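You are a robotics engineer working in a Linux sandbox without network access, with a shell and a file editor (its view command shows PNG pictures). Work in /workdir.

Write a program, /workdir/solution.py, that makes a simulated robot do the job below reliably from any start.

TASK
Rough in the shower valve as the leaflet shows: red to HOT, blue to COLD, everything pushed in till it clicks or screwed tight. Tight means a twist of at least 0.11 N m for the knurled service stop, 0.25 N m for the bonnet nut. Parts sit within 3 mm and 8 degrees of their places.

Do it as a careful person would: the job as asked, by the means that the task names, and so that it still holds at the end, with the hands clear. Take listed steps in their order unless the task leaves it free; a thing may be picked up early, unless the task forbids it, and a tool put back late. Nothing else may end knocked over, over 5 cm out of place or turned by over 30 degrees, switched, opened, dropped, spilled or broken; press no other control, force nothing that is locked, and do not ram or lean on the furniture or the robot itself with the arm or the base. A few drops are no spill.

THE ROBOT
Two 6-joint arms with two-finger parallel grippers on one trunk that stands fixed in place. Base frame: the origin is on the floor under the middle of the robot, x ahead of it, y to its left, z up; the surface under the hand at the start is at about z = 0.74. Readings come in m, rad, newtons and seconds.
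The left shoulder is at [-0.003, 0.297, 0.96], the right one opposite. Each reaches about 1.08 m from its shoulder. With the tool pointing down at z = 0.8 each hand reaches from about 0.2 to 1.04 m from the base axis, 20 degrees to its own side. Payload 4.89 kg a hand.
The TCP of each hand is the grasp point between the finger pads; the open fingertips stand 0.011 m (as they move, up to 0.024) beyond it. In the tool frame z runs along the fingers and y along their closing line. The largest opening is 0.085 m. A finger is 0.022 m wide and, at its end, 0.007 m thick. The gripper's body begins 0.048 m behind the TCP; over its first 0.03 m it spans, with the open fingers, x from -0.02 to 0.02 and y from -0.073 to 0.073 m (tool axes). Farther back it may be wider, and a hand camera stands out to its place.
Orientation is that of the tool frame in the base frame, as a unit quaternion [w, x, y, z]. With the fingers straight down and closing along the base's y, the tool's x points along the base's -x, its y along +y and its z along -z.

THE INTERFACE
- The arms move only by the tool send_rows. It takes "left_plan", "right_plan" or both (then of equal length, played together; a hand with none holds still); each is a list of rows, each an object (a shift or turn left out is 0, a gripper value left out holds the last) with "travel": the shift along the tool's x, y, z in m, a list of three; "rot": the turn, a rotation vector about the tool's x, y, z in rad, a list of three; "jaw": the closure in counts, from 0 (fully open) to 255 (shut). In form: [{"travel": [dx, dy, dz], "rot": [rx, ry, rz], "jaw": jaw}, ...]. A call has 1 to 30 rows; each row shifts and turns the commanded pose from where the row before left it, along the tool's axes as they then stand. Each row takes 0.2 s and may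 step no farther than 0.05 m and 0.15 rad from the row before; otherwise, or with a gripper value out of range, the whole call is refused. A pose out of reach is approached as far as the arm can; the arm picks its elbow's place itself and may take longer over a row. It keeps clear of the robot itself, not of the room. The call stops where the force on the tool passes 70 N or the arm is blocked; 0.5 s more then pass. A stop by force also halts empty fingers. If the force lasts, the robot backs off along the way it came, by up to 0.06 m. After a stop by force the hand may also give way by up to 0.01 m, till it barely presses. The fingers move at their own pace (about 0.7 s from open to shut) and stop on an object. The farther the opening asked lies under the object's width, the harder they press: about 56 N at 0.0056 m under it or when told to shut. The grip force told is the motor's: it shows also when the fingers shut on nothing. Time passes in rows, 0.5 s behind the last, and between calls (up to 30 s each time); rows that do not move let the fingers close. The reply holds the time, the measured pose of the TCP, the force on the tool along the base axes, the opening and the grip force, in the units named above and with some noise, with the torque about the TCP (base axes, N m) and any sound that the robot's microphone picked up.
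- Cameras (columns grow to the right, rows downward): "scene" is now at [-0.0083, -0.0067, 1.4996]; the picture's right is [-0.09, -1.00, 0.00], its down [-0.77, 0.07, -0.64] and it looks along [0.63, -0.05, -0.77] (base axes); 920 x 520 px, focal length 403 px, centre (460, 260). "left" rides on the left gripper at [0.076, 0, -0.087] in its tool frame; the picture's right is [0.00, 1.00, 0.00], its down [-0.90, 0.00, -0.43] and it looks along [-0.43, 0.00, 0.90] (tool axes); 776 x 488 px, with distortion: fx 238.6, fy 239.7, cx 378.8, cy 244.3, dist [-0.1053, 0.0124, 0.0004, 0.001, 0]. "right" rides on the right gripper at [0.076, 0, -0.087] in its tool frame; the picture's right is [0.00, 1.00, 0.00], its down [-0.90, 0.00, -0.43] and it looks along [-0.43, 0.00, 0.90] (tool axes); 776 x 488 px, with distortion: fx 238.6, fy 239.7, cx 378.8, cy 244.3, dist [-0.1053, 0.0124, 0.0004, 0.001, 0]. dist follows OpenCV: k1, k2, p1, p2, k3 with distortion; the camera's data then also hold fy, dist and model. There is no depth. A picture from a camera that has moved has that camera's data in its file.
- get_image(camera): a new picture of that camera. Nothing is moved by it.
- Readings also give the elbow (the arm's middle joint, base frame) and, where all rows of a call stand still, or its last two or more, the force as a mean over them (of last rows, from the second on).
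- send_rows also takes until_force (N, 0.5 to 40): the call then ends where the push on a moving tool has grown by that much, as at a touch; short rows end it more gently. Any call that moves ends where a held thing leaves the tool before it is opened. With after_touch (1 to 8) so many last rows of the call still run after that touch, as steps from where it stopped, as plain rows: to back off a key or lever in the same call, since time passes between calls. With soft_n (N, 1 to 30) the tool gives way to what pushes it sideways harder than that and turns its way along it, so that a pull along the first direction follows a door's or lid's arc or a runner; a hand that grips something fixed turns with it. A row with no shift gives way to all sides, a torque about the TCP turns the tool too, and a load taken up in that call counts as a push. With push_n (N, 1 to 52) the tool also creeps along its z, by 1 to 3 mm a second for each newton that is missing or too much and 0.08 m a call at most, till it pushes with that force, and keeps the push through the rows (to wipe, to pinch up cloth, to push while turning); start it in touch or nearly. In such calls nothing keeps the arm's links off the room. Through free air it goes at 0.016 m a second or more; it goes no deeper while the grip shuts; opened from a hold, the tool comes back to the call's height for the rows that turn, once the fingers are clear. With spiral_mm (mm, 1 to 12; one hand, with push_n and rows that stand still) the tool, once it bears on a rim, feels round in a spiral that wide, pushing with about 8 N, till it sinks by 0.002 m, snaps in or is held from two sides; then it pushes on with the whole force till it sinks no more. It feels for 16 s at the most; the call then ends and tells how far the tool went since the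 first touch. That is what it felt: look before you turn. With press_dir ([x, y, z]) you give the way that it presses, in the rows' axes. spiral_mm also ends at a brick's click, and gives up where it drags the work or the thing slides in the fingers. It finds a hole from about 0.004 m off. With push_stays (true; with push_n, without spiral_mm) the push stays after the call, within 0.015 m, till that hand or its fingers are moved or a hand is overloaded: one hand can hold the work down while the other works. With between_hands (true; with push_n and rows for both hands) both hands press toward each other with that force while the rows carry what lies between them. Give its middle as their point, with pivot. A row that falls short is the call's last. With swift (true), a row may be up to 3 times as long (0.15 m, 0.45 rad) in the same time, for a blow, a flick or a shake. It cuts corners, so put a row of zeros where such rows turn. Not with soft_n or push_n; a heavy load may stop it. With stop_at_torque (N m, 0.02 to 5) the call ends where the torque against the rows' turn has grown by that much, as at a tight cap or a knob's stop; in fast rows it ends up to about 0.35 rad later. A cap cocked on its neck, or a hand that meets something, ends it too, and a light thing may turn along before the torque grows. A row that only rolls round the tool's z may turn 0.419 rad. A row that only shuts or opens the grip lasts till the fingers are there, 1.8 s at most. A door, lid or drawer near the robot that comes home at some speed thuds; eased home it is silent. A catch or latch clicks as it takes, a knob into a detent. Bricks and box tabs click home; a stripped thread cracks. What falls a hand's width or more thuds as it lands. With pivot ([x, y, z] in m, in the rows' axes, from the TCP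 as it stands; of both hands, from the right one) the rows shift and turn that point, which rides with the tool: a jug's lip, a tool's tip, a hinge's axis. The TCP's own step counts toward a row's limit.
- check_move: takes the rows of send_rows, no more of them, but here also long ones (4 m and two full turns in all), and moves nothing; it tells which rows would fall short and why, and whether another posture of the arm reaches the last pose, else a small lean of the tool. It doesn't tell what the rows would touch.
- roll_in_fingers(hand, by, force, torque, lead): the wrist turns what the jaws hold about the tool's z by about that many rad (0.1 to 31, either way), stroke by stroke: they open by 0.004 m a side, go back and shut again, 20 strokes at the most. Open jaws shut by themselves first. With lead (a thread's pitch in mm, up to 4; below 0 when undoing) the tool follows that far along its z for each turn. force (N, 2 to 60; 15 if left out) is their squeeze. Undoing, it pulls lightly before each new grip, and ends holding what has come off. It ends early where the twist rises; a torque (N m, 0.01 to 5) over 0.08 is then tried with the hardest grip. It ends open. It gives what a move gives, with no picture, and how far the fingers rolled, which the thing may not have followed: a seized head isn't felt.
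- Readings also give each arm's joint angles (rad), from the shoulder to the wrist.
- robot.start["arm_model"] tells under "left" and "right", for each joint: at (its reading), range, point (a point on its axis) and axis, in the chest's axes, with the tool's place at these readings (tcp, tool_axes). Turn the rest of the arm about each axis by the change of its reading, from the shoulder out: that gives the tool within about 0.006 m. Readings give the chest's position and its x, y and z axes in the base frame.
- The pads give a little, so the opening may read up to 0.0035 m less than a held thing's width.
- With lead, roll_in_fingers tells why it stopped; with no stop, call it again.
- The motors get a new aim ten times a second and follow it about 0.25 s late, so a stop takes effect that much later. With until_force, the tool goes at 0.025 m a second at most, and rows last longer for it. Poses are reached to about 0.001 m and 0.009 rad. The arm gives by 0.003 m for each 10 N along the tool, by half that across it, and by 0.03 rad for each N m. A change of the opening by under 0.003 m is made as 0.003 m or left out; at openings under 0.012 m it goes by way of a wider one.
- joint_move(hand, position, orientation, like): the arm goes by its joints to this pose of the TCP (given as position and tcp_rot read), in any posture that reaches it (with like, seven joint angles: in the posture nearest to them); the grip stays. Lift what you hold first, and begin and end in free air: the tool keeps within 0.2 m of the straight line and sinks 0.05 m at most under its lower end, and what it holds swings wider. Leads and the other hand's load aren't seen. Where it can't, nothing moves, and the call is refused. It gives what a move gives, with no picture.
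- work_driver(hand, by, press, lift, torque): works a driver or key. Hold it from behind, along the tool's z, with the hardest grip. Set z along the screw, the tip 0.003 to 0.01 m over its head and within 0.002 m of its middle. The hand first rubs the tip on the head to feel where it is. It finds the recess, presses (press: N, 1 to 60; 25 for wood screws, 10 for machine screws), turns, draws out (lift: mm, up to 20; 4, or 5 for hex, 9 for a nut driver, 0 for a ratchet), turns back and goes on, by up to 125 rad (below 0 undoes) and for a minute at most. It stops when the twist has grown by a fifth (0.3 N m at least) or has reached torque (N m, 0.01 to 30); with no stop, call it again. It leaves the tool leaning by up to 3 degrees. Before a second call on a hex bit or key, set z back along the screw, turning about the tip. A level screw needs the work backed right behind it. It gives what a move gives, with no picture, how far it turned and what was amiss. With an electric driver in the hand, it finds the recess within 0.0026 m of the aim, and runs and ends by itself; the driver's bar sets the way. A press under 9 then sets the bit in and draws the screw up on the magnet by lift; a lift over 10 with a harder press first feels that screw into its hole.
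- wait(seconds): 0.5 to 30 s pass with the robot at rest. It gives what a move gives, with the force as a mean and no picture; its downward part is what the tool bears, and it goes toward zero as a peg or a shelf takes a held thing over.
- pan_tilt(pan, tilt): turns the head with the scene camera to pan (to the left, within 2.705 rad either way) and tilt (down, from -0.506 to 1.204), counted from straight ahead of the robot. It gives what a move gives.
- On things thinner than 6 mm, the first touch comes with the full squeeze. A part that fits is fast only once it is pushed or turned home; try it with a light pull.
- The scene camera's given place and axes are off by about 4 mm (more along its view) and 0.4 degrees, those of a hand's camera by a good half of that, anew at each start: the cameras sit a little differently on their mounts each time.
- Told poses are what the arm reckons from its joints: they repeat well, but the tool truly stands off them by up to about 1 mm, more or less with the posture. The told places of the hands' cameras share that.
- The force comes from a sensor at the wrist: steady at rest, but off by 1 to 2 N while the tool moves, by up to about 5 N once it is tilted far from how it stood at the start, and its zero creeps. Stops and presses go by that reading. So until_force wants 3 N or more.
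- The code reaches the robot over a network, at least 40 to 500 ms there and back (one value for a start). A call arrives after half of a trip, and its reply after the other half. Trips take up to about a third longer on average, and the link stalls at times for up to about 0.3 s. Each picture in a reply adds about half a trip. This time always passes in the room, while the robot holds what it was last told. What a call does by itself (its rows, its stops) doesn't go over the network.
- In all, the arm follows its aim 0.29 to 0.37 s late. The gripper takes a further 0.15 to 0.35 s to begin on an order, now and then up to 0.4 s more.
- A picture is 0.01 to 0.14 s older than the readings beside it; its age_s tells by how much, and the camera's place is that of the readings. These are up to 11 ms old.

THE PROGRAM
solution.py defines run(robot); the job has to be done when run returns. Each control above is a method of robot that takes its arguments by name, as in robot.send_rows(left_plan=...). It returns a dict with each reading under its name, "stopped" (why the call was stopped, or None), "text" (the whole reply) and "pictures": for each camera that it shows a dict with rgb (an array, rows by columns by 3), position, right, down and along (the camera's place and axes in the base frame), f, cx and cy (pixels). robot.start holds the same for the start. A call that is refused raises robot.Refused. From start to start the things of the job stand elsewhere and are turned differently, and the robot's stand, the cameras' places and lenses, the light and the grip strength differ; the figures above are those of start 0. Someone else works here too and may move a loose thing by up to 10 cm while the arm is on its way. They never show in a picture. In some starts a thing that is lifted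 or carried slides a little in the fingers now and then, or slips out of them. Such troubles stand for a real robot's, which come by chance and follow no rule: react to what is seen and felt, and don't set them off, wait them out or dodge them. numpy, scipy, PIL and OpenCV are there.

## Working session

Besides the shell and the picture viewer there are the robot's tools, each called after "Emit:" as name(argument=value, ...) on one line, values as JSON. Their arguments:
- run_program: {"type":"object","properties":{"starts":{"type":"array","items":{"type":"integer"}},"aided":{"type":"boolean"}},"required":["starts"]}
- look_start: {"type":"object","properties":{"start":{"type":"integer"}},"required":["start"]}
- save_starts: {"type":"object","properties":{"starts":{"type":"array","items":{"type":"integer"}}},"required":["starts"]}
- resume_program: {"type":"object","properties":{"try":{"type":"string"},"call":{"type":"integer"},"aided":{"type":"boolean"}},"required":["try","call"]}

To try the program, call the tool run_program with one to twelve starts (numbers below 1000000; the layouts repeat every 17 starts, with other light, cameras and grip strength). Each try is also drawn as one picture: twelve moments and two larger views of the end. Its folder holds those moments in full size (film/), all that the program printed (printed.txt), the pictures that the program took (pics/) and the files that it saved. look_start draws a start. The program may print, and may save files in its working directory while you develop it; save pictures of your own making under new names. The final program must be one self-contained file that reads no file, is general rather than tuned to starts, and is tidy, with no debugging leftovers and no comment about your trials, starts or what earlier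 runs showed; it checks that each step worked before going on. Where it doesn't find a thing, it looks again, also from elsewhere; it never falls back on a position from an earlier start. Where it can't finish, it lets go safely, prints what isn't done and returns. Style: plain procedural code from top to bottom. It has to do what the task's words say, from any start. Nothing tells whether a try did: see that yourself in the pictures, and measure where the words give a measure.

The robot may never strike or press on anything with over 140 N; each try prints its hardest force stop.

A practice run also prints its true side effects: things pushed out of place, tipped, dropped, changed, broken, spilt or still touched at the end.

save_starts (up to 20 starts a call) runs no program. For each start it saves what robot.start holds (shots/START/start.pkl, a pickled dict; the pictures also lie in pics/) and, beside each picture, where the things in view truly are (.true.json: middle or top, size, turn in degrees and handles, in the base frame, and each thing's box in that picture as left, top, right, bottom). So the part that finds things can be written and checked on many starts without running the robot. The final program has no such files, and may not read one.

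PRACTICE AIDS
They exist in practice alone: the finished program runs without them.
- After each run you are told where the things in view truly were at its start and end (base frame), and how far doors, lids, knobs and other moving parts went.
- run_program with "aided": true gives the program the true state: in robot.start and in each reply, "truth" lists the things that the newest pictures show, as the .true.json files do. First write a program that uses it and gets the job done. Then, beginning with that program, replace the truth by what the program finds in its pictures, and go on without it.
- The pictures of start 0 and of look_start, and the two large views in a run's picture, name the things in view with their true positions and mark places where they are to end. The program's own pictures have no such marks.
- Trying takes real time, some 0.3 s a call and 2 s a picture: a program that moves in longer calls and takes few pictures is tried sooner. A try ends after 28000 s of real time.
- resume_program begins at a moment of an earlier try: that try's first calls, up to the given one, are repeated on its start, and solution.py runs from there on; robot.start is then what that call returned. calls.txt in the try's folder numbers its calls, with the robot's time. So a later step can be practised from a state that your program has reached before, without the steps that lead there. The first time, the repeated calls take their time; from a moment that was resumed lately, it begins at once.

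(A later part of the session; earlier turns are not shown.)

Emit:
run_program(starts=[3], aided=true)

```text
start 3: the program ran to its end; ended at 142 s after 59 calls; force stops 0; side effects: none; picture: runs/011_start3/film.png
truly, at the start (base frame, m): valve cartridge middle [0.576, 0.461, 0.78], turned -163.0 degrees; red supply tail middle [0.477, 0.575, 0.748], turned 178.0 degrees; red test cap middle [0.361, 0.742, 0.752], turned 155.0 degrees; knurled service stop middle [0.542, 0.311, 0.751], turned 50.0 degrees; blue supply tail middle [0.454, 0.17, 0.748], turned 23.0 degrees; blue test cap middle [0.383, 0.073, 0.752], turned 3.0 degrees; knurled service stop middle [0.315, 0.346, 0.751], turned -49.0 degrees; copper riser middle [0.655, 0.124, 0.748], turned 130.0 degrees; blanking plug middle [0.283, 0.265, 0.752], turned -68.0 degrees; bonnet nut middle [0.292, 0.553, 0.748], turned -113.0 degrees; limit ring middle [0.33, 0.433, 0.748], turned 0.0 degrees; plaster guard middle [0.518, 0.715, 0.768], turned 37.0 degrees; leaflet middle [0.757, 0.492, 0.873], turned -103.0 degrees; drilled block middle [0.535, 0.21, 0.75], turned -90.0 degrees
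truly, at the end (base frame, m): valve cartridge middle [0.576, 0.461, 0.78], turned -163.0 degrees; red supply tail middle [0.477, 0.575, 0.748], turned 178.0 degrees; red test cap middle [0.361, 0.742, 0.752], turned 155.0 degrees; knurled service stop middle [0.542, 0.311, 0.751], turned 50.0 degrees; blue supply tail middle [0.454, 0.17, 0.748], turned 23.0 degrees; blue test cap middle [0.383, 0.073, 0.752], turned 3.0 degrees; knurled service stop middle [0.315, 0.346, 0.751], turned -49.0 degrees; copper riser middle [0.655, 0.124, 0.748], turned 130.0 degrees; blanking plug middle [0.283, 0.265, 0.752], turned -68.0 degrees; bonnet nut middle [0.292, 0.553, 0.748], turned -113.0 degrees; limit ring middle [0.33, 0.433, 0.748], turned 0.0 degrees; plaster guard middle [0.518, 0.715, 0.768], turned 37.0 degrees; drilled block middle [0.535, 0.21, 0.75], turned -90.0 degrees; leaflet middle [0.757, 0.492, 0.873], turned -103.0 degrees; louver slat middle [0.315, 1.017, 0.772], turned -90.0 degrees; louver slat middle [0.361, 1.017, 0.772], turned -90.0 degrees
```

```bash
cd /workdir; D=$(ls -d runs/*|tail -1); cut -c1-200 $D/log.txt
```

```text
True
True
left 4 3.022005625
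left valve 0.35 [-0.6 -0.  -0.1] 22.0
left valve 0.0 [ 0. -0. -0.] 25.8
left valve 0.35 [-0.3 -0.4  0.5] 31.7
left valve 0.61 [-0.5 -0.1 -0.4] 36.9
left survey 0.0 [-0.7 -1.   0.2] 40.2
left survey 0.0 [-0.3 -0.5  0.3] 43.0
left survey 0.35 [-0.1 -0.1 -0.3] 48.8
left survey 0.0 [-0.2 -0.9 -0.6] 52.0
left survey 0.0 [-0.5 -0.1 -0.6] 55.5
left survey 0.0 [-0.6  0.2 -0.6] 58.8
left service stop at COLD 0.0 [-0.4 -1.  -0.9] 63.4
left service stop at HOT 0.35 [-0.9 -0.3 -1.4] 66.3
left valve cartridge 0.0 [-0.3 -0.3 -1.4] 69.5
left bonnet nut 0.35 [-0.6 -0.4 -0.8] 73.4
left limit ring 0.61 [-0.7 -0.3 -0.7] 80.3
left red supply tail 0.0 [-0.7 -0.5 -0.5] 83.4
left blue supply tail 0.0 [-1.  -1.1 -0.7] 87.2
left blue test cap 0.0 [-1.  -0.8 -0.6] 89.7
left red test cap 0.0 [-0.7 -0.2 -1. ] 95.2
left blanking plug 0.35 [-1.1 -1.  -1.1] 106.4
left copper riser 0.0 [-1.3 -1.2 -1.6] 110.7
left plaster guard 0.0 [-0.6 -0.9 -2. ] 119.0
right 4 5.730824619
FAIL right valve RuntimeError('the right hand was stopped on its way') t joints allow a turn about the tool's z of: [4.887, -1.047]
chest position: [0.0001, 0.0, 0.9599]
chest axes: [[1.0, 0.0001, 0.0], [-0.0001, 1.0, 0.0], [0.0, 0.0, 1.0]]
head pan, tilt: [0.513, 0.935]
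right valve 0.35 [-0.2  0.   1.8] 132.8
FAIL right valve RuntimeError('the right hand was stopped on its way') t joints allow a turn about the tool's z of: [2.443, -3.665]
chest position: [0.0001, 0.0, 0.9599]
chest axes: [[1.0, 0.0, 0.0], [0.0, 1.0, -0.0001], [0.0, 0.0001, 1.0]]
head pan, tilt: [0.513, 0.935]
right valve 0.35 [-0.2  0.7  0.3] 141.5
cpu 6.405599307
```

```bash
cd /workdir && ls && ls src w runs
```

```text
pics
runs
shots
solution.py
src
start0
w
runs:
002_start0
003_start0
004_start0
005_start0
006_start0
007_start0
008_start0
009_start0
010_start0
011_start3

src:
1_base.py
2_arm.py
3_plan.py

w:
a.png
cal.py
cal003.npy
cal003b.npy
cm.py
cm2.py
dev_collect.py
fit.py
geo.py
geo2.py
lib0.py
m.py
roof.py
scenes0.png
scenes1.png
scenes2.png
tab.py
tri.py
v.py
```

```bash
cd /workdir && cat src/1_base.py src/2_arm.py
```

```text
"""Roughs in a shower valve, step by step as its leaflet shows.

The head camera finds the valve and the leaflet. Each hand camera then measures
the valve and its own mount, and looks over the bench for the parts. Every part
is measured from near by, gripped, looked at in the fingers, fitted by feel and
checked.

Poses are 4 x 4 matrices in metres. Shapes are listed in millimetres.
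The valve's frame stands on the bench under the bore: x to HOT, y to the labels.
A part's z runs along its axis, from the end that goes on first.
"""
import itertools
import math

import cv2
import numpy as np
from scipy.optimize import least_squares
from scipy.spatial import cKDTree
from scipy.spatial.transform import Rotation

MM = 0.001
DEG = math.pi / 180
BENCH = 0.74
X, Y, Z = np.eye(3)
HANDS = ("left", "right")
SIDE = {"left": 1, "right": -1}
OTHER = {"left": "right", "right": "left"}

# Outlines of turned shapes: (along the axis, radius, paint of the face that leads there).
PROFILES = {
    "stop": [(0, 0, ""), (0, 5, "brass"), (1, 6, "brass"), (13, 6, "brass"), (13, 11, "steel"),
             (29, 11, "steel"), (29, 0, "steel")],
    "cartridge": [(0, 0, ""), (0, 18, "white"), (41, 18, "white"), (41, 12, "white"), (54, 12, "white"),
                  (54, 5, "white"), (80, 5, "brass"), (80, 0, "brass")],
    "nut": [(13, 12.7, ""), (13, 23, "bore"), (0, 23, "bore"), (0, 27, "brass"), (17, 27, "brass"),
            (17, 12.7, "brass"), (13, 12.7, "bore")],
    "ring": [(1, 5.2, ""), (0, 6.5, "green"), (0, 12, "green"), (16, 12, "green"), (16, 6.5, "green"),
             (15, 5.2, "green"), (1, 5.2, "dark")],
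    "tail": [(0, 0, ""), (0, 5.3, "brass"), (1, 6.3, "brass"), (16, 6.3, "brass"), (16, 8, "own"),
             (19.5, 8, "own"), (27, 8, "copper"), (105.5, 8, "own"), (106, 0, "own")],
    "cap": [(18, 0, ""), (18, 8.3, "dark"), (2, 8.3, "dark"), (0, 10, "white"), (0, 12.4, "white"),
            (5, 12.4, "white"), (26, 12.4, "own"), (28, 10.4, "own"), (28, 0, "own")],
    "plug": [(0, 0, ""), (0, 5.3, "brass"), (1, 6.3, "brass"), (16, 6.3, "brass"), (16, 12, "orange"),
             (39, 12, "orange"), (40, 11, "orange"), (40, 0, "orange")],
    "riser": [(0, 0, ""), (0, 5.3, "brass"), (1, 6.3, "brass"), (16, 6.3, "brass"), (16, 7.9, "copper"),
              (103, 7.9, "copper"), (113, 1.5, "copper"), (113, 0, "copper")],
    "guard": [(0, 0, ""), (0, 45, "black"), (2, 45, "black"), (2, 32, "black"), (19.5, 32, "black"),
              (19.5, 19, "black"), (56.5, 19, "black"), (56.5, 0, "black")],
}

# grips: places on the axis for the pads; width: the opening that holds it there;
# bare: the fingertips keep this far from the first end of a standing part;
# travel: from where it first meets the valve to where it rests; screw: how far it is then screwed down.
KINDS = {
    "stop": dict(stands=False, grips=[24.5], width=21.2, bare=15, travel=9, screw=4, twist=0.24),
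    "cartridge": dict(stands=True, grips=[50], width=23.6, bare=43, travel=37, screw=0),
    "nut": dict(stands=True, grips=[11], width=53.6, bare=3.5, travel=19, screw=4.5, twist=0.42),
    "ring": dict(stands=True, grips=[11], width=23.8, bare=3.5, travel=26, screw=0),
    "tail": dict(stands=False, grips=[48, 36, 62], width=15.4, bare=20, travel=16, screw=0),
    "cap": dict(stands=False, grips=[15], width=23.9, bare=6, travel=18, screw=0),
    "plug": dict(stands=False, grips=[32], width=23.2, bare=20, travel=16, screw=0),
    "riser": dict(stands=False, grips=[48, 36, 62], width=15.2, bare=20, travel=16, screw=0),
    "guard": dict(stands=True, grips=[44], width=37.5, bare=30, travel=16, screw=0),
}

# The leaflet's order: name, kind, own paint, and the part's first end and axis when it is home.
STEPS = [
    ("service stop at COLD", "stop", None, (-60, 0, 54), Z),
    ("service stop at HOT", "stop", None, (60, 0, 54), Z),
    ("valve cartridge", "cartridge", None, (0, 0, 40), Z),
    ("bonnet nut", "nut", None, (0, 0, 70), Z),
    ("limit ring", "ring", None, (0, 0, 94), Z),
    ("red supply tail", "tail", "red", (86, 0, 42), X),
    ("blue supply tail", "tail", "blue", (-86, 0, 42), -X),
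    ("blue test cap", "cap", "blue", (-174, 0, 42), -X),
    ("red test cap", "cap", "red", (174, 0, 42), X),
    ("blanking plug", "plug", None, (0, 40, 42), Y),
    ("copper riser", "riser", None, (0, -40, 42), -Y),
    ("plaster guard", "guard", None, (0, 0, 70), Z),
]

# What is known at present: the robot, its last readings and aims, the valve, the parts, the other things.
now = {}


# ---------------------------------------------------------------- poses and shapes

def unit(v):
    v = np.asarray(v, float)
    return v / (np.linalg.norm(v, axis=-1, keepdims=True) + 1e-12)


def level(angle):
    return np.array([math.cos(angle), math.sin(angle), 0.0])


def heading_of(v):
    return math.atan2(v[1], v[0])


def turn(rotvec):
    return cv2.Rodrigues(np.asarray(rotvec, float))[0]


def rotvec_of(axes):
    return Rotation.from_matrix(axes).as_rotvec()


def pose(place=(0, 0, 0), axes=np.eye(3)):
    T = np.eye(4)
    T[:3, :3], T[:3, 3] = axes, place
    return T


def inverse(T):
    return pose(-T[:3, 3] @ T[:3, :3], T[:3, :3].T)


def shifted(T, by):
    return pose(T[:3, 3] + by, T[:3, :3])


def rolled(T, angle):
    return T @ pose(axes=turn(angle * Z))


def placed(T, points):
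    return np.asarray(points) @ T[:3, :3].T + T[:3, 3]


def axes_along(z, y):
    z = unit(z)
    x = unit(np.cross(y, z))
    return np.column_stack([x, np.cross(z, x), z])


def pointing_down(heading, tilt=0.0):
    """Tool axes with the camera behind; a positive tilt swings the fingers toward the heading."""
    return axes_along(math.sin(tilt) * level(heading) - math.cos(tilt) * Z, level(heading + 90 * DEG))


def lean_of(T):
    return math.acos(min(1.0, -T[2, 2]))


def turned(profile, origin=(0, 0, 0), axis=Z, own=None):
    """The cone faces of a turned shape, a row each: origin, axis, start, radius, their changes, paint."""
    return np.array([[*np.multiply(origin, MM), *axis, s0 * MM, r0 * MM, (s1 - s0 or 0.01) * MM, (r1 - r0) * MM,
                      PAINT[own if paint == "own" else paint]]
                     for (s0, r0, _), (s1, r1, paint) in zip(profile, profile[1:])])


def valve_faces():
    faces = [turned([(18, 22.6, ""), (77, 22.6, "brass"), (77, 20, "brass"), (75.5, 18.4, "brass"),
                     (40, 18.4, "bore"), (40, 0, "bore")])]
    for x in (-60, 60):
        faces.append(turned([(18, 12.5, ""), (67, 12.5, "brass"), (67, 8, "brass"), (65.5, 6.4, "brass"),
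                             (52, 6.4, "bore"), (52, 0, "bore")], (x, 0, 0)))
    for axis, end in ((X, 102), (-X, 102), (Y, 56), (-Y, 56)):
        faces.append(turned([(20, 11, ""), (end - 22, 11, "brass"), (end - 22, 13.4, "brass"),
                             (end - 3, 13.4, "brass"), (end - 3, 12.6, "brass"), (end, 12.6, "cream"),
                             (end, 8.3, "cream"), (end - 1.7, 6.5, "cream"), (end - 17, 6.5, "bore"),
                             (end - 17, 0, "bore")], (0, 0, 42), axis))
    return np.vstack(faces)


def skin(faces, step=3 * MM):
    """Points all over a turned shape."""
    points = []
    for face in faces:
        s0, r0, ds, dr = face[6:10]
        frame = pose(face[:3], axes_along(face[3:6], (1, 1, 1)))
        for k in np.linspace(0, 1, int(math.hypot(ds, dr) / step) + 2):
            r = r0 + k * dr
            a = np.linspace(0, 2 * math.pi, int(2 * math.pi * r / step) + 1, endpoint=False)
            points.append(placed(frame, np.column_stack([r * np.cos(a), r * np.sin(a), 0 * a + s0 + k * ds])))
    return np.vstack(points)


def sheet(corner, side_a, side_b, step):
    """Points all over a rectangle that is given in millimetres."""
    a, b = (np.linspace(0, 1, int(np.linalg.norm(side) / step) + 2)[:, None] * side for side in (side_a, side_b))
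    return (corner + a[:, None] + b[None]).reshape(-1, 3) * MM


def new_part(name, kind, own, home, axis):
    faces = turned(PROFILES[kind], own=own)
    return dict(KINDS[kind], name=name, kind=kind, own=own, faces=faces, skin=skin(faces),
                length=max(p[0] for p in PROFILES[kind]) * MM, radius=max(p[1] for p in PROFILES[kind]) * MM,
                home=pose(np.multiply(home, MM), axes_along(axis, -Y if axis[2] else Z)),
                pose=None, on_valve=False, done=False)


def middle(part, T):
    return placed(T, Z * part["length"] / 2)


def lies(T):
    return abs(T[2, 2]) < 0.7


def resting(part, place, heading, way):
    """The part on the bench with its middle over place: upright (way 1), lying (0) or upside down (-1)."""
    axes = axes_along(way * Z, level(heading)) if way else axes_along(level(heading), Z)
    height = part["length"] / 2 if way else part["radius"] - 0.3 * MM
    return pose(np.array([place[0], place[1], BENCH + height]) - axes[:, 2] * part["length"] / 2, axes)


# ---------------------------------------------------------------- the arms

def learn_arm(start):
    """Reads the links' lengths off the left arm's model; the right arm is its mirror image."""
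    model = start["arm_model"]["left"]
    point = np.array(model["point"])
    length = np.linalg.norm(np.diff(np.vstack([point, model["tcp"]]), axis=0), axis=1)
    now["arm"] = dict(base=point[0] + start["chest position"], upper=length[2], fore=length[3], across=length[4],
                      wrist=length[5], tool=length[6], offset=(point[0] - point[5]) @ model["axis"][1])


def mirrored(hand, T):
    flip = np.array([1, SIDE[hand], 1, 1])
    return T * flip * flip[:, None]


def joints_for(hand, T):
    """The six joint angles for a tool pose, elbow up, as for the left arm; None if out of range."""
    arm = now["arm"]
    T = mirrored(hand, T)
    x, y, z = T[:3, :3].T
    p = T[:3, 3] - arm["tool"] * z - arm["base"]
    away = math.hypot(p[0], p[1])
    if away < 0.19:
        return None
    swing = heading_of(p) + math.asin(arm["offset"] / away)
    out = level(swing)
    pitch = math.atan2(-z @ out, -z[2])
    link = math.cos(pitch) * out - math.sin(pitch) * Z
    p = p - arm["wrist"] * link
    cosine = ((p @ out) ** 2 + p[2] ** 2 - arm["upper"] ** 2 - arm["fore"] ** 2) / (2 * arm["upper"] * arm["fore"])
    if abs(cosine) > 1:
        return None
    elbow = math.acos(cosine)
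    shoulder = math.atan2(p @ out, p[2]) - math.atan2(arm["fore"] * math.sin(elbow), arm["upper"] + arm["fore"] * cosine)
    return np.array([-swing, shoulder, elbow, shoulder + elbow - pitch, math.acos(-z @ level(swing + 90 * DEG)),
                     math.atan2(-link @ y, -link @ x)])


def arm_at(hand, q):
    """The tool pose at these joint angles, and the arm's corners from the shoulder to the wrist."""
    arm = now["arm"]
    out, side = level(-q[0]), level(90 * DEG - q[0])
    pitch = q[1] + q[2] - q[3]
    link = math.cos(pitch) * out - math.sin(pitch) * Z
    z = -math.sin(q[4]) * (math.sin(pitch) * out + math.cos(pitch) * Z) - math.cos(q[4]) * side
    elbow = arm["base"] + arm["upper"] * (math.sin(q[1]) * out + math.cos(q[1]) * Z)
    end = elbow + arm["fore"] * (math.sin(q[1] + q[2]) * out + math.cos(q[1] + q[2]) * Z)
    aside = -arm["offset"] * side
    corners = np.array([arm["base"] + aside, elbow + aside, elbow, end, end + aside, end + aside + arm["wrist"] * link])
    T = rolled(pose(corners[-1] + arm["tool"] * z, np.column_stack([-link, np.cross(link, z), z])), -q[5])
    return mirrored(hand, T), corners * (1, SIDE[hand], 1)


def call(control, **arguments):
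    reply = getattr(now["robot"], control)(**arguments)
    if "left_position" in reply:
        now["readings"] = reply
    now["snaps"] += any(line.startswith("heard") and ("snap" in line or "click" in line)
                        for line in reply["text"].splitlines())
    return reply


def tool(hand):
    w, x, y, z = now["readings"][hand + "_tcp_rot"]
    return pose(now["readings"][hand + "_position"], Rotation.from_quat([x, y, z, w]).as_matrix())


def force(hand):
    return np.array(now["readings"][hand + "_contact_force"])


def opening(hand):
    return now["readings"][hand + "_gripper_width"] / MM


def finger_reach(width):
    """How far the fingertips stand beyond the TCP at an opening, both in millimetres."""
    return float(np.interp(width, [0, 11, 25, 45, 65, 85], [23.5, 23.7, 23.1, 21.2, 17.0, 10.5]))


def set_fingers(hand, width):
    jaw = int(np.clip(round((85.3 - width) / 0.335), 0, 255))
    call("send_rows", **{hand + "_plan": [{"jaw": jaw}]})


def between(A, B, step, spin=0.14):
    """Poses on the straight way from A (left out) to B."""
    shift, rotvec = B[:3, 3] - A[:3, 3], rotvec_of(A[:3, :3].T @ B[:3, :3])
    n = max(1, math.ceil(np.linalg.norm(shift) / step), math.ceil(np.linalg.norm(rotvec) / spin))
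    return [pose(A[:3, 3] + shift * k / n, A[:3, :3] @ turn(rotvec * k / n)) for k in range(1, n + 1)]


def move(hand, way, step=0.045, **options):
    """Moves through the poses of way, and tells whether it got to their end."""
    poses = [now["aim"][hand]]
    for T in way:
        poses += between(poses[-1], T, step)
    changes = [inverse(A) @ B for A, B in zip(poses, poses[1:])]
    rows = [{"travel": D[:3, 3].tolist(), "rot": rotvec_of(D[:3, :3]).tolist()} for D in changes]
    for first in range(0, len(rows), 30):
        reply = call("send_rows", **{hand + "_plan": rows[first:first + 30]}, **options)
        if reply["stopped"] or "out of reach" in reply["text"]:
            now["aim"][hand] = tool(hand)
            return False
    now["aim"][hand] = poses[-1]
    return True


def settle(hand, T, point=(0, 0, 0)):
    """In free air, trims the pose until the given point of the tool is where T wants it."""
    for _ in range(3):
        miss = placed(T, point) - placed(tool(hand), point)
        twist = rotvec_of(tool(hand)[:3, :3].T @ T[:3, :3])
        if np.linalg.norm(twist) > 0.013:
            now["aim"][hand] = tool(hand)
        elif abs(miss).max() > 0.65 * MM:
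            now["aim"][hand] = shifted(T, -np.round(miss / MM) * MM)
        else:
            return
        move(hand, [T])
```

```bash
cd /workdir && cat src/3_plan.py w/dev_collect.py
```

```text
# ---------------------------------------------------------------- free space and ways through it

def hand_balls(width):
    """Balls (x, y, z, radius) that fill the gripper, its camera and the wrist, in the tool's frame."""
    tip, pad = finger_reach(width), width / 2
    finger = [(x, pad + 3.5, tip - back, 3.5) for x in (-7.5, 0, 7.5) for back in (3.5, 10, 17)]
    for x in (-1, 1):
        finger += [(5 * x, pad + 8, tip - 27, 8), (6 * x, pad + 16, tip - 43, 13), (8 * x, pad + 23, tip - 55, 13),
                   (8 * x, pad / 2 + 42, -62, 15), (8 * x, 60, -85, 15)]
    finger.append((0, 20, -72, 24))
    body = [(0, 0, -100, 41), (0, 0, -140, 44), (0, 0, -190, 48), (0, 0, -255, 62), (50, 0, -112, 26), (81, 0, -98, 31)]
    return np.vstack([finger, np.multiply(finger, (1, -1, 1, 1)), body]) * MM


def part_balls(part, grip):
    """Balls along a held part, in the tool's frame."""
    along = np.linspace(0, part["length"], int(part["length"] / 0.012) + 2)
    radii = [max(np.hypot(*part["skin"][abs(part["skin"][:, 2] - s) < 0.006, :2].T)) for s in along]
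    return np.column_stack([placed(grip, along[:, None] * Z), radii])


def surroundings(hand, without=None):
    """A search tree over the surfaces of everything that is known to stand on the bench."""
    clouds = [placed(now["valve"][hand], now["valve skin"])]
    clouds += [placed(T, points) for T, points in now["things"].values()]
    clouds += [placed(part["pose"], part["skin"]) for part in now["parts"]
               if part is not without and part["pose"] is not None]
    return cKDTree(np.vstack(clouds))


def posture(hand, T):
    """The joint angles for T if they are well within range and keep off the robot, bench and roof; else None."""
    q = joints_for(hand, T)
    if q is None or not (0.22 < q[2] < 2.66 and -1 < q[3] < 4.6 and 0.4 < q[4] < 2.74 and abs(q[5]) < 2.98):
        return None
    corners = arm_at(hand, q)[1]
    wrist = corners[3:]
    low = np.vstack([wrist - 0.04 * Z, placed(T, [(0, 0, 0), (0.081, 0, -0.098)])])
    under_roof = placed(inverse(now["valve"][hand]), corners) @ (0, 1, -0.9) > -0.80
    own_base = np.hypot(*(wrist - now["arm"]["base"] * (1, SIDE[hand], 1))[:, :2].T).min()
    links = np.vstack([wrist, low[-2:], (corners[2] + corners[3]) / 2])
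    other_arm = np.linalg.norm(links[:, None] - now["parked arm"][OTHER[hand]], axis=2).min()
    if (own_base < 0.14 or other_arm < 0.17 or wrist[:, 2].min() < BENCH + 0.095 or not under_roof.all()
            or ((low[:, 0] < 0.25) & (low[:, 2] < 0.86)).any()):
        return None
    return q


def clearance(hand, T, q, balls, tree):
    """The least gap between the hand or wrist and the surroundings."""
    centres = np.vstack([placed(T, balls[:, :3]), arm_at(hand, q)[1][3:5]])
    radii = np.append(balls[:, 3], (0.065, 0.065))
    camera = placed(T, (0.081, 0, -0.098))[2] - 0.034 - BENCH
    return min((tree.query(centres, distance_upper_bound=0.09)[0] - radii).min(), camera, 0.025)


def strain(hand, poses, width, tree, gap):
    """How awkward it is to work in these poses; infinite if one is out of reach or leaves less than gap."""
    worst = 0.0
    balls = hand_balls(width)
    for T in poses:
        q = posture(hand, T)
        room = -1 if q is None else clearance(hand, T, q, balls, tree)
        if room < gap:
            return math.inf
        worst = max(worst, 2 * max(0, 0.55 - q[2]) + 2 * max(0, q[2] - 2.5) + max(0, abs(q[5]) - 2.6)
                    + 0.03 * abs(q[5]) + 120 * max(0, 3 * gap - room))
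    return worst


def raised(hand, T, height):
    """T lifted to a height, and drawn in or out as far as the arm needs for that."""
    out = unit((T[:3, 3] - now["arm"]["base"] * (1, SIDE[hand], 1)) * (1, 1, 0))
    rise = max(0.0, height - T[2, 3])
    for slope in (0, -0.2, 0.2, -0.5, 0.5):
        lifted = shifted(T, rise * (Z + slope * out))
        if posture(hand, lifted) is not None:
            return lifted
    return shifted(T, rise * Z)


def swing(hand, A, B):
    """Poses from A to B by way of the joints, which keeps the wrist within its range."""
    qa, qb = joints_for(hand, A), joints_for(hand, B)
    if qa is None or qb is None:
        return between(A, B, 0.03)
    n = max(1, math.ceil(abs(qb - qa).max() / 0.11), math.ceil(np.linalg.norm(B[:3, 3] - A[:3, 3]) / 0.03))
    way = [arm_at(hand, qa + (qb - qa) * k / n)[0] for k in range(1, n)]
    for k, T in enumerate(way, 1):
        T[2, 3] = A[2, 3] + (B[2, 3] - A[2, 3]) * k / n
    return way + [B]


def way_to(hand, goal):
    """A clear way up, across and down to goal, or None."""
    start = now["aim"][hand]
    part, grip = now["held"][hand] or (None, None)
    tree = surroundings(hand, part)
    fingers = hand_balls(opening(hand))
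    load = np.vstack([fingers, part_balls(part, grip)]) if part else fingers
    for height in BENCH + np.array([0.12, 0.15, 0.18, 0.21, 0.25, 0.30]):
        up, over = raised(hand, start, height), raised(hand, goal, height)
        across = swing(hand, up, over)
        checks = [(T, load, 0.012) for T in across[:-1]]
        checks += [(T, fingers, 0.0) for T in between(start, up, 0.02)[1:] + between(over, goal, 0.02)]
        for T, balls, gap in checks:
            near_end = min(np.linalg.norm(T[:3, 3] - end[:3, 3]) for end in (start, goal)) < 0.02
            q = joints_for(hand, T) if near_end else posture(hand, T)
            if q is None or clearance(hand, T, q, fingers if near_end else balls, tree) < (-0.002 if near_end else gap):
                break
        else:
            return [up] + across + [goal]
    return None


def travel(hand, goal):
    """Takes the hand to goal round whatever stands on the bench, with the other arm out of the way."""
    park(OTHER[hand])
    way = way_to(hand, goal)
    if way is None:
        hub = pose(now["arm"]["base"] * (1, SIDE[hand], 1) + (0.42, -0.2 * SIDE[hand], 0.0), pointing_down(0))
        way = way_to(hand, hub)
        if way and move(hand, way):
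            way = way_to(hand, goal)
    if way is None:
        raise RuntimeError("no clear way for the %s hand" % hand)
    if not move(hand, way):
        raise RuntimeError("the %s hand was stopped on its way" % hand)


def parking(hand):
    angle = 60 * DEG if hand == "left" else -10 * DEG
    return pose(now["arm"]["base"] * (1, SIDE[hand], 1) + 0.36 * level(angle) + 0.09 * Z, pointing_down(angle))


def park(hand):
    goal = parking(hand)
    if np.linalg.norm(tool(hand)[:3, 3] - goal[:3, 3]) > 0.02:
        up = raised(hand, now["aim"][hand], BENCH + 0.25)
        move(hand, way_to(hand, goal) or [up] + swing(hand, up, goal))


def viewpoints(hand, target, distance):
    """Free tool poses whose camera has target in clear view, each with the direction it looks in."""
    tree = surroundings(hand)
    sight = unit((-0.15, 0, 1))
    found = []
    for heading, tilt in itertools.product(range(0, 360, 30), (0, -20, 20, -35, 35, -50)):
        axes = pointing_down(heading * DEG, tilt * DEG)
        T = pose(target - axes @ (np.array([0.076, 0, -0.087]) + distance * sight), axes)
        if T[2, 3] > BENCH + 0.055 and strain(hand, [T], opening(hand), tree, 0.012) < math.inf:
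            found.append((T, axes @ sight))
    return found


def best_view(hand, target, distance):
    """The viewpoint that looks most nearly straight down on target, with its cost; None if there is none."""
    wrist = SIDE[hand] * now["readings"][hand + "_joint angles"][6]
    for farther in (0, 0.04, 0.09):
        views = [(math.acos(-sight[2]) + 0.04 * abs(joints_for(hand, T)[5] - wrist) + 3 * farther, T)
                 for T, sight in viewpoints(hand, target, distance + farther)]
        if views:
            return min(views, key=lambda view: view[0])
    return None


def varied_views(hand, target, distance, count):
    """Viewpoints that differ from each other as much as they can."""
    views = []
    for farther in (0, 0.05, 0.12):
        if len(views) < 3 * count:
            views += [T for T, sight in viewpoints(hand, target, distance + farther)
                      if lean_of(T) < 40 * DEG or farther]
    chosen = sorted(views, key=lean_of)[:1]
    while views and len(chosen) < count:
        chosen.append(max(views, key=lambda T: min(np.linalg.norm(T[:3, :3] - C[:3, :3]) for C in chosen)))
    return sorted(chosen, key=lambda T: joints_for(hand, T)[5])

PAINT={n:i for i,n in enumerate("bench board brass cream red blue white copper orange green steel black bore dark".split())}
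import pickle,time
def log(*a):
    with open('log.txt','a') as f: print(*a,file=f)
def run(robot):
    now.update(robot=robot,readings=robot.start,snaps=0,held=dict.fromkeys(HANDS),things={})
    learn_arm(robot.start);now['aim']={h:tool(h) for h in HANDS}
    now['parts']=[new_part(*s) for s in STEPS]
    now['parked arm']={}
    for h in HANDS:
        T,c=arm_at(h,joints_for(h,parking(h)));c=np.vstack([c,T[:3,3]])
        now['parked arm'][h]=np.vstack([np.linspace(a,b,5) for a,b in zip(c,c[1:])])
        up=tool(h);up[2,3]=max(up[2,3],1.05)
        log(move(h,[up]+swing(h,up,parking(h))));set_fingers(h,40)
    data=[]
    def snap(c,tag):
        r=call('get_image',camera=c);p=dict(r['pictures'][c]);p.update(tag=tag,cam=c,truth=r['truth'],tool=tool(c) if c in HANDS else None);data.append(p);return r['truth']
    T=snap('scene','scene')
    for t in robot.start['truth']:
        if not any(t['name']==o['name'] and t['centre']==o['centre'] for o in T): T.append(t)
    b=[t for t in T if 'block' in t['name']][0];V=pose([*b['centre'][:2],BENCH],turn(Z*(b['yaw']+180)*DEG))@pose([0.2,0.1,0])
    now['valve']={h:V for h in HANDS};now['valve skin']=np.vstack([skin(valve_faces()),sheet((-110,-70,18),(220,0,0),(0,140,0),4)])
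    l=[t for t in T if 'leaf' in t['name']]
    L=pose([*l[0]['centre'][:2],BENCH],turn(Z*(l[0]['yaw']+180)*DEG)) if l else V@pose([0,-0.29,0]);w=210 if l else 300
    now['things']['leaflet']=(L,sheet((-w,96,0),(2*w,0,0),(0,-150,266),10))
    left=list(T)
    for p in now['parts']:
        t=[t for t in left if (p['name'] if p['kind']!='stop' else 'stop') in t['name']]
        if t: left.remove(t[0]);p['pose']=resting(p,t[0]['centre'],(t[0]['yaw']-90)*DEG,int(p['stands']))
        else: log('missing',p['name'])
    todo=[('survey',placed(V,[u,v,0]),0.27) for u,v in((-0.27,-0.1),(-0.27,0.1),(0,0.13),(0,-0.13),(0.27,-0.1),(0.27,0.1))]+[(p['name'],middle(p,p['pose']),0.16) for p in now['parts'] if p['pose'] is not None]
    who=[min(HANDS,key=lambda h:(best_view(h,t,d) or [9])[0]+0.2*np.linalg.norm(t[:2]-[0.06,0.42*SIDE[h]])) for n,t,d in todo]
    for h in HANDS:
        vs=varied_views(h,placed(V,[0,0,0.04]),0.17,4);log(h,len(vs),time.process_time())
        for n,t,d in [('valve',v,0) for v in vs]+[x for x,w in zip(todo,who) if w==h]:
            try:
                G=t if n=='valve' else best_view(h,t,d)[1]
                travel(h,G);snap(h,n);log(h,n,round(lean_of(G),2),np.round((tool(h)-G)[:3,3]/MM,1),now['readings']['time_s'])
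            except Exception as e: log('FAIL',h,n,repr(e),now['readings']['text'][-200:])
    for p in data: p['rgb']=cv2.imencode('.png',p['rgb'])[1]
    pickle.dump(dict(V=V,pics=data,truth=T),open('data.pkl','wb'));log('cpu',time.process_time())
```

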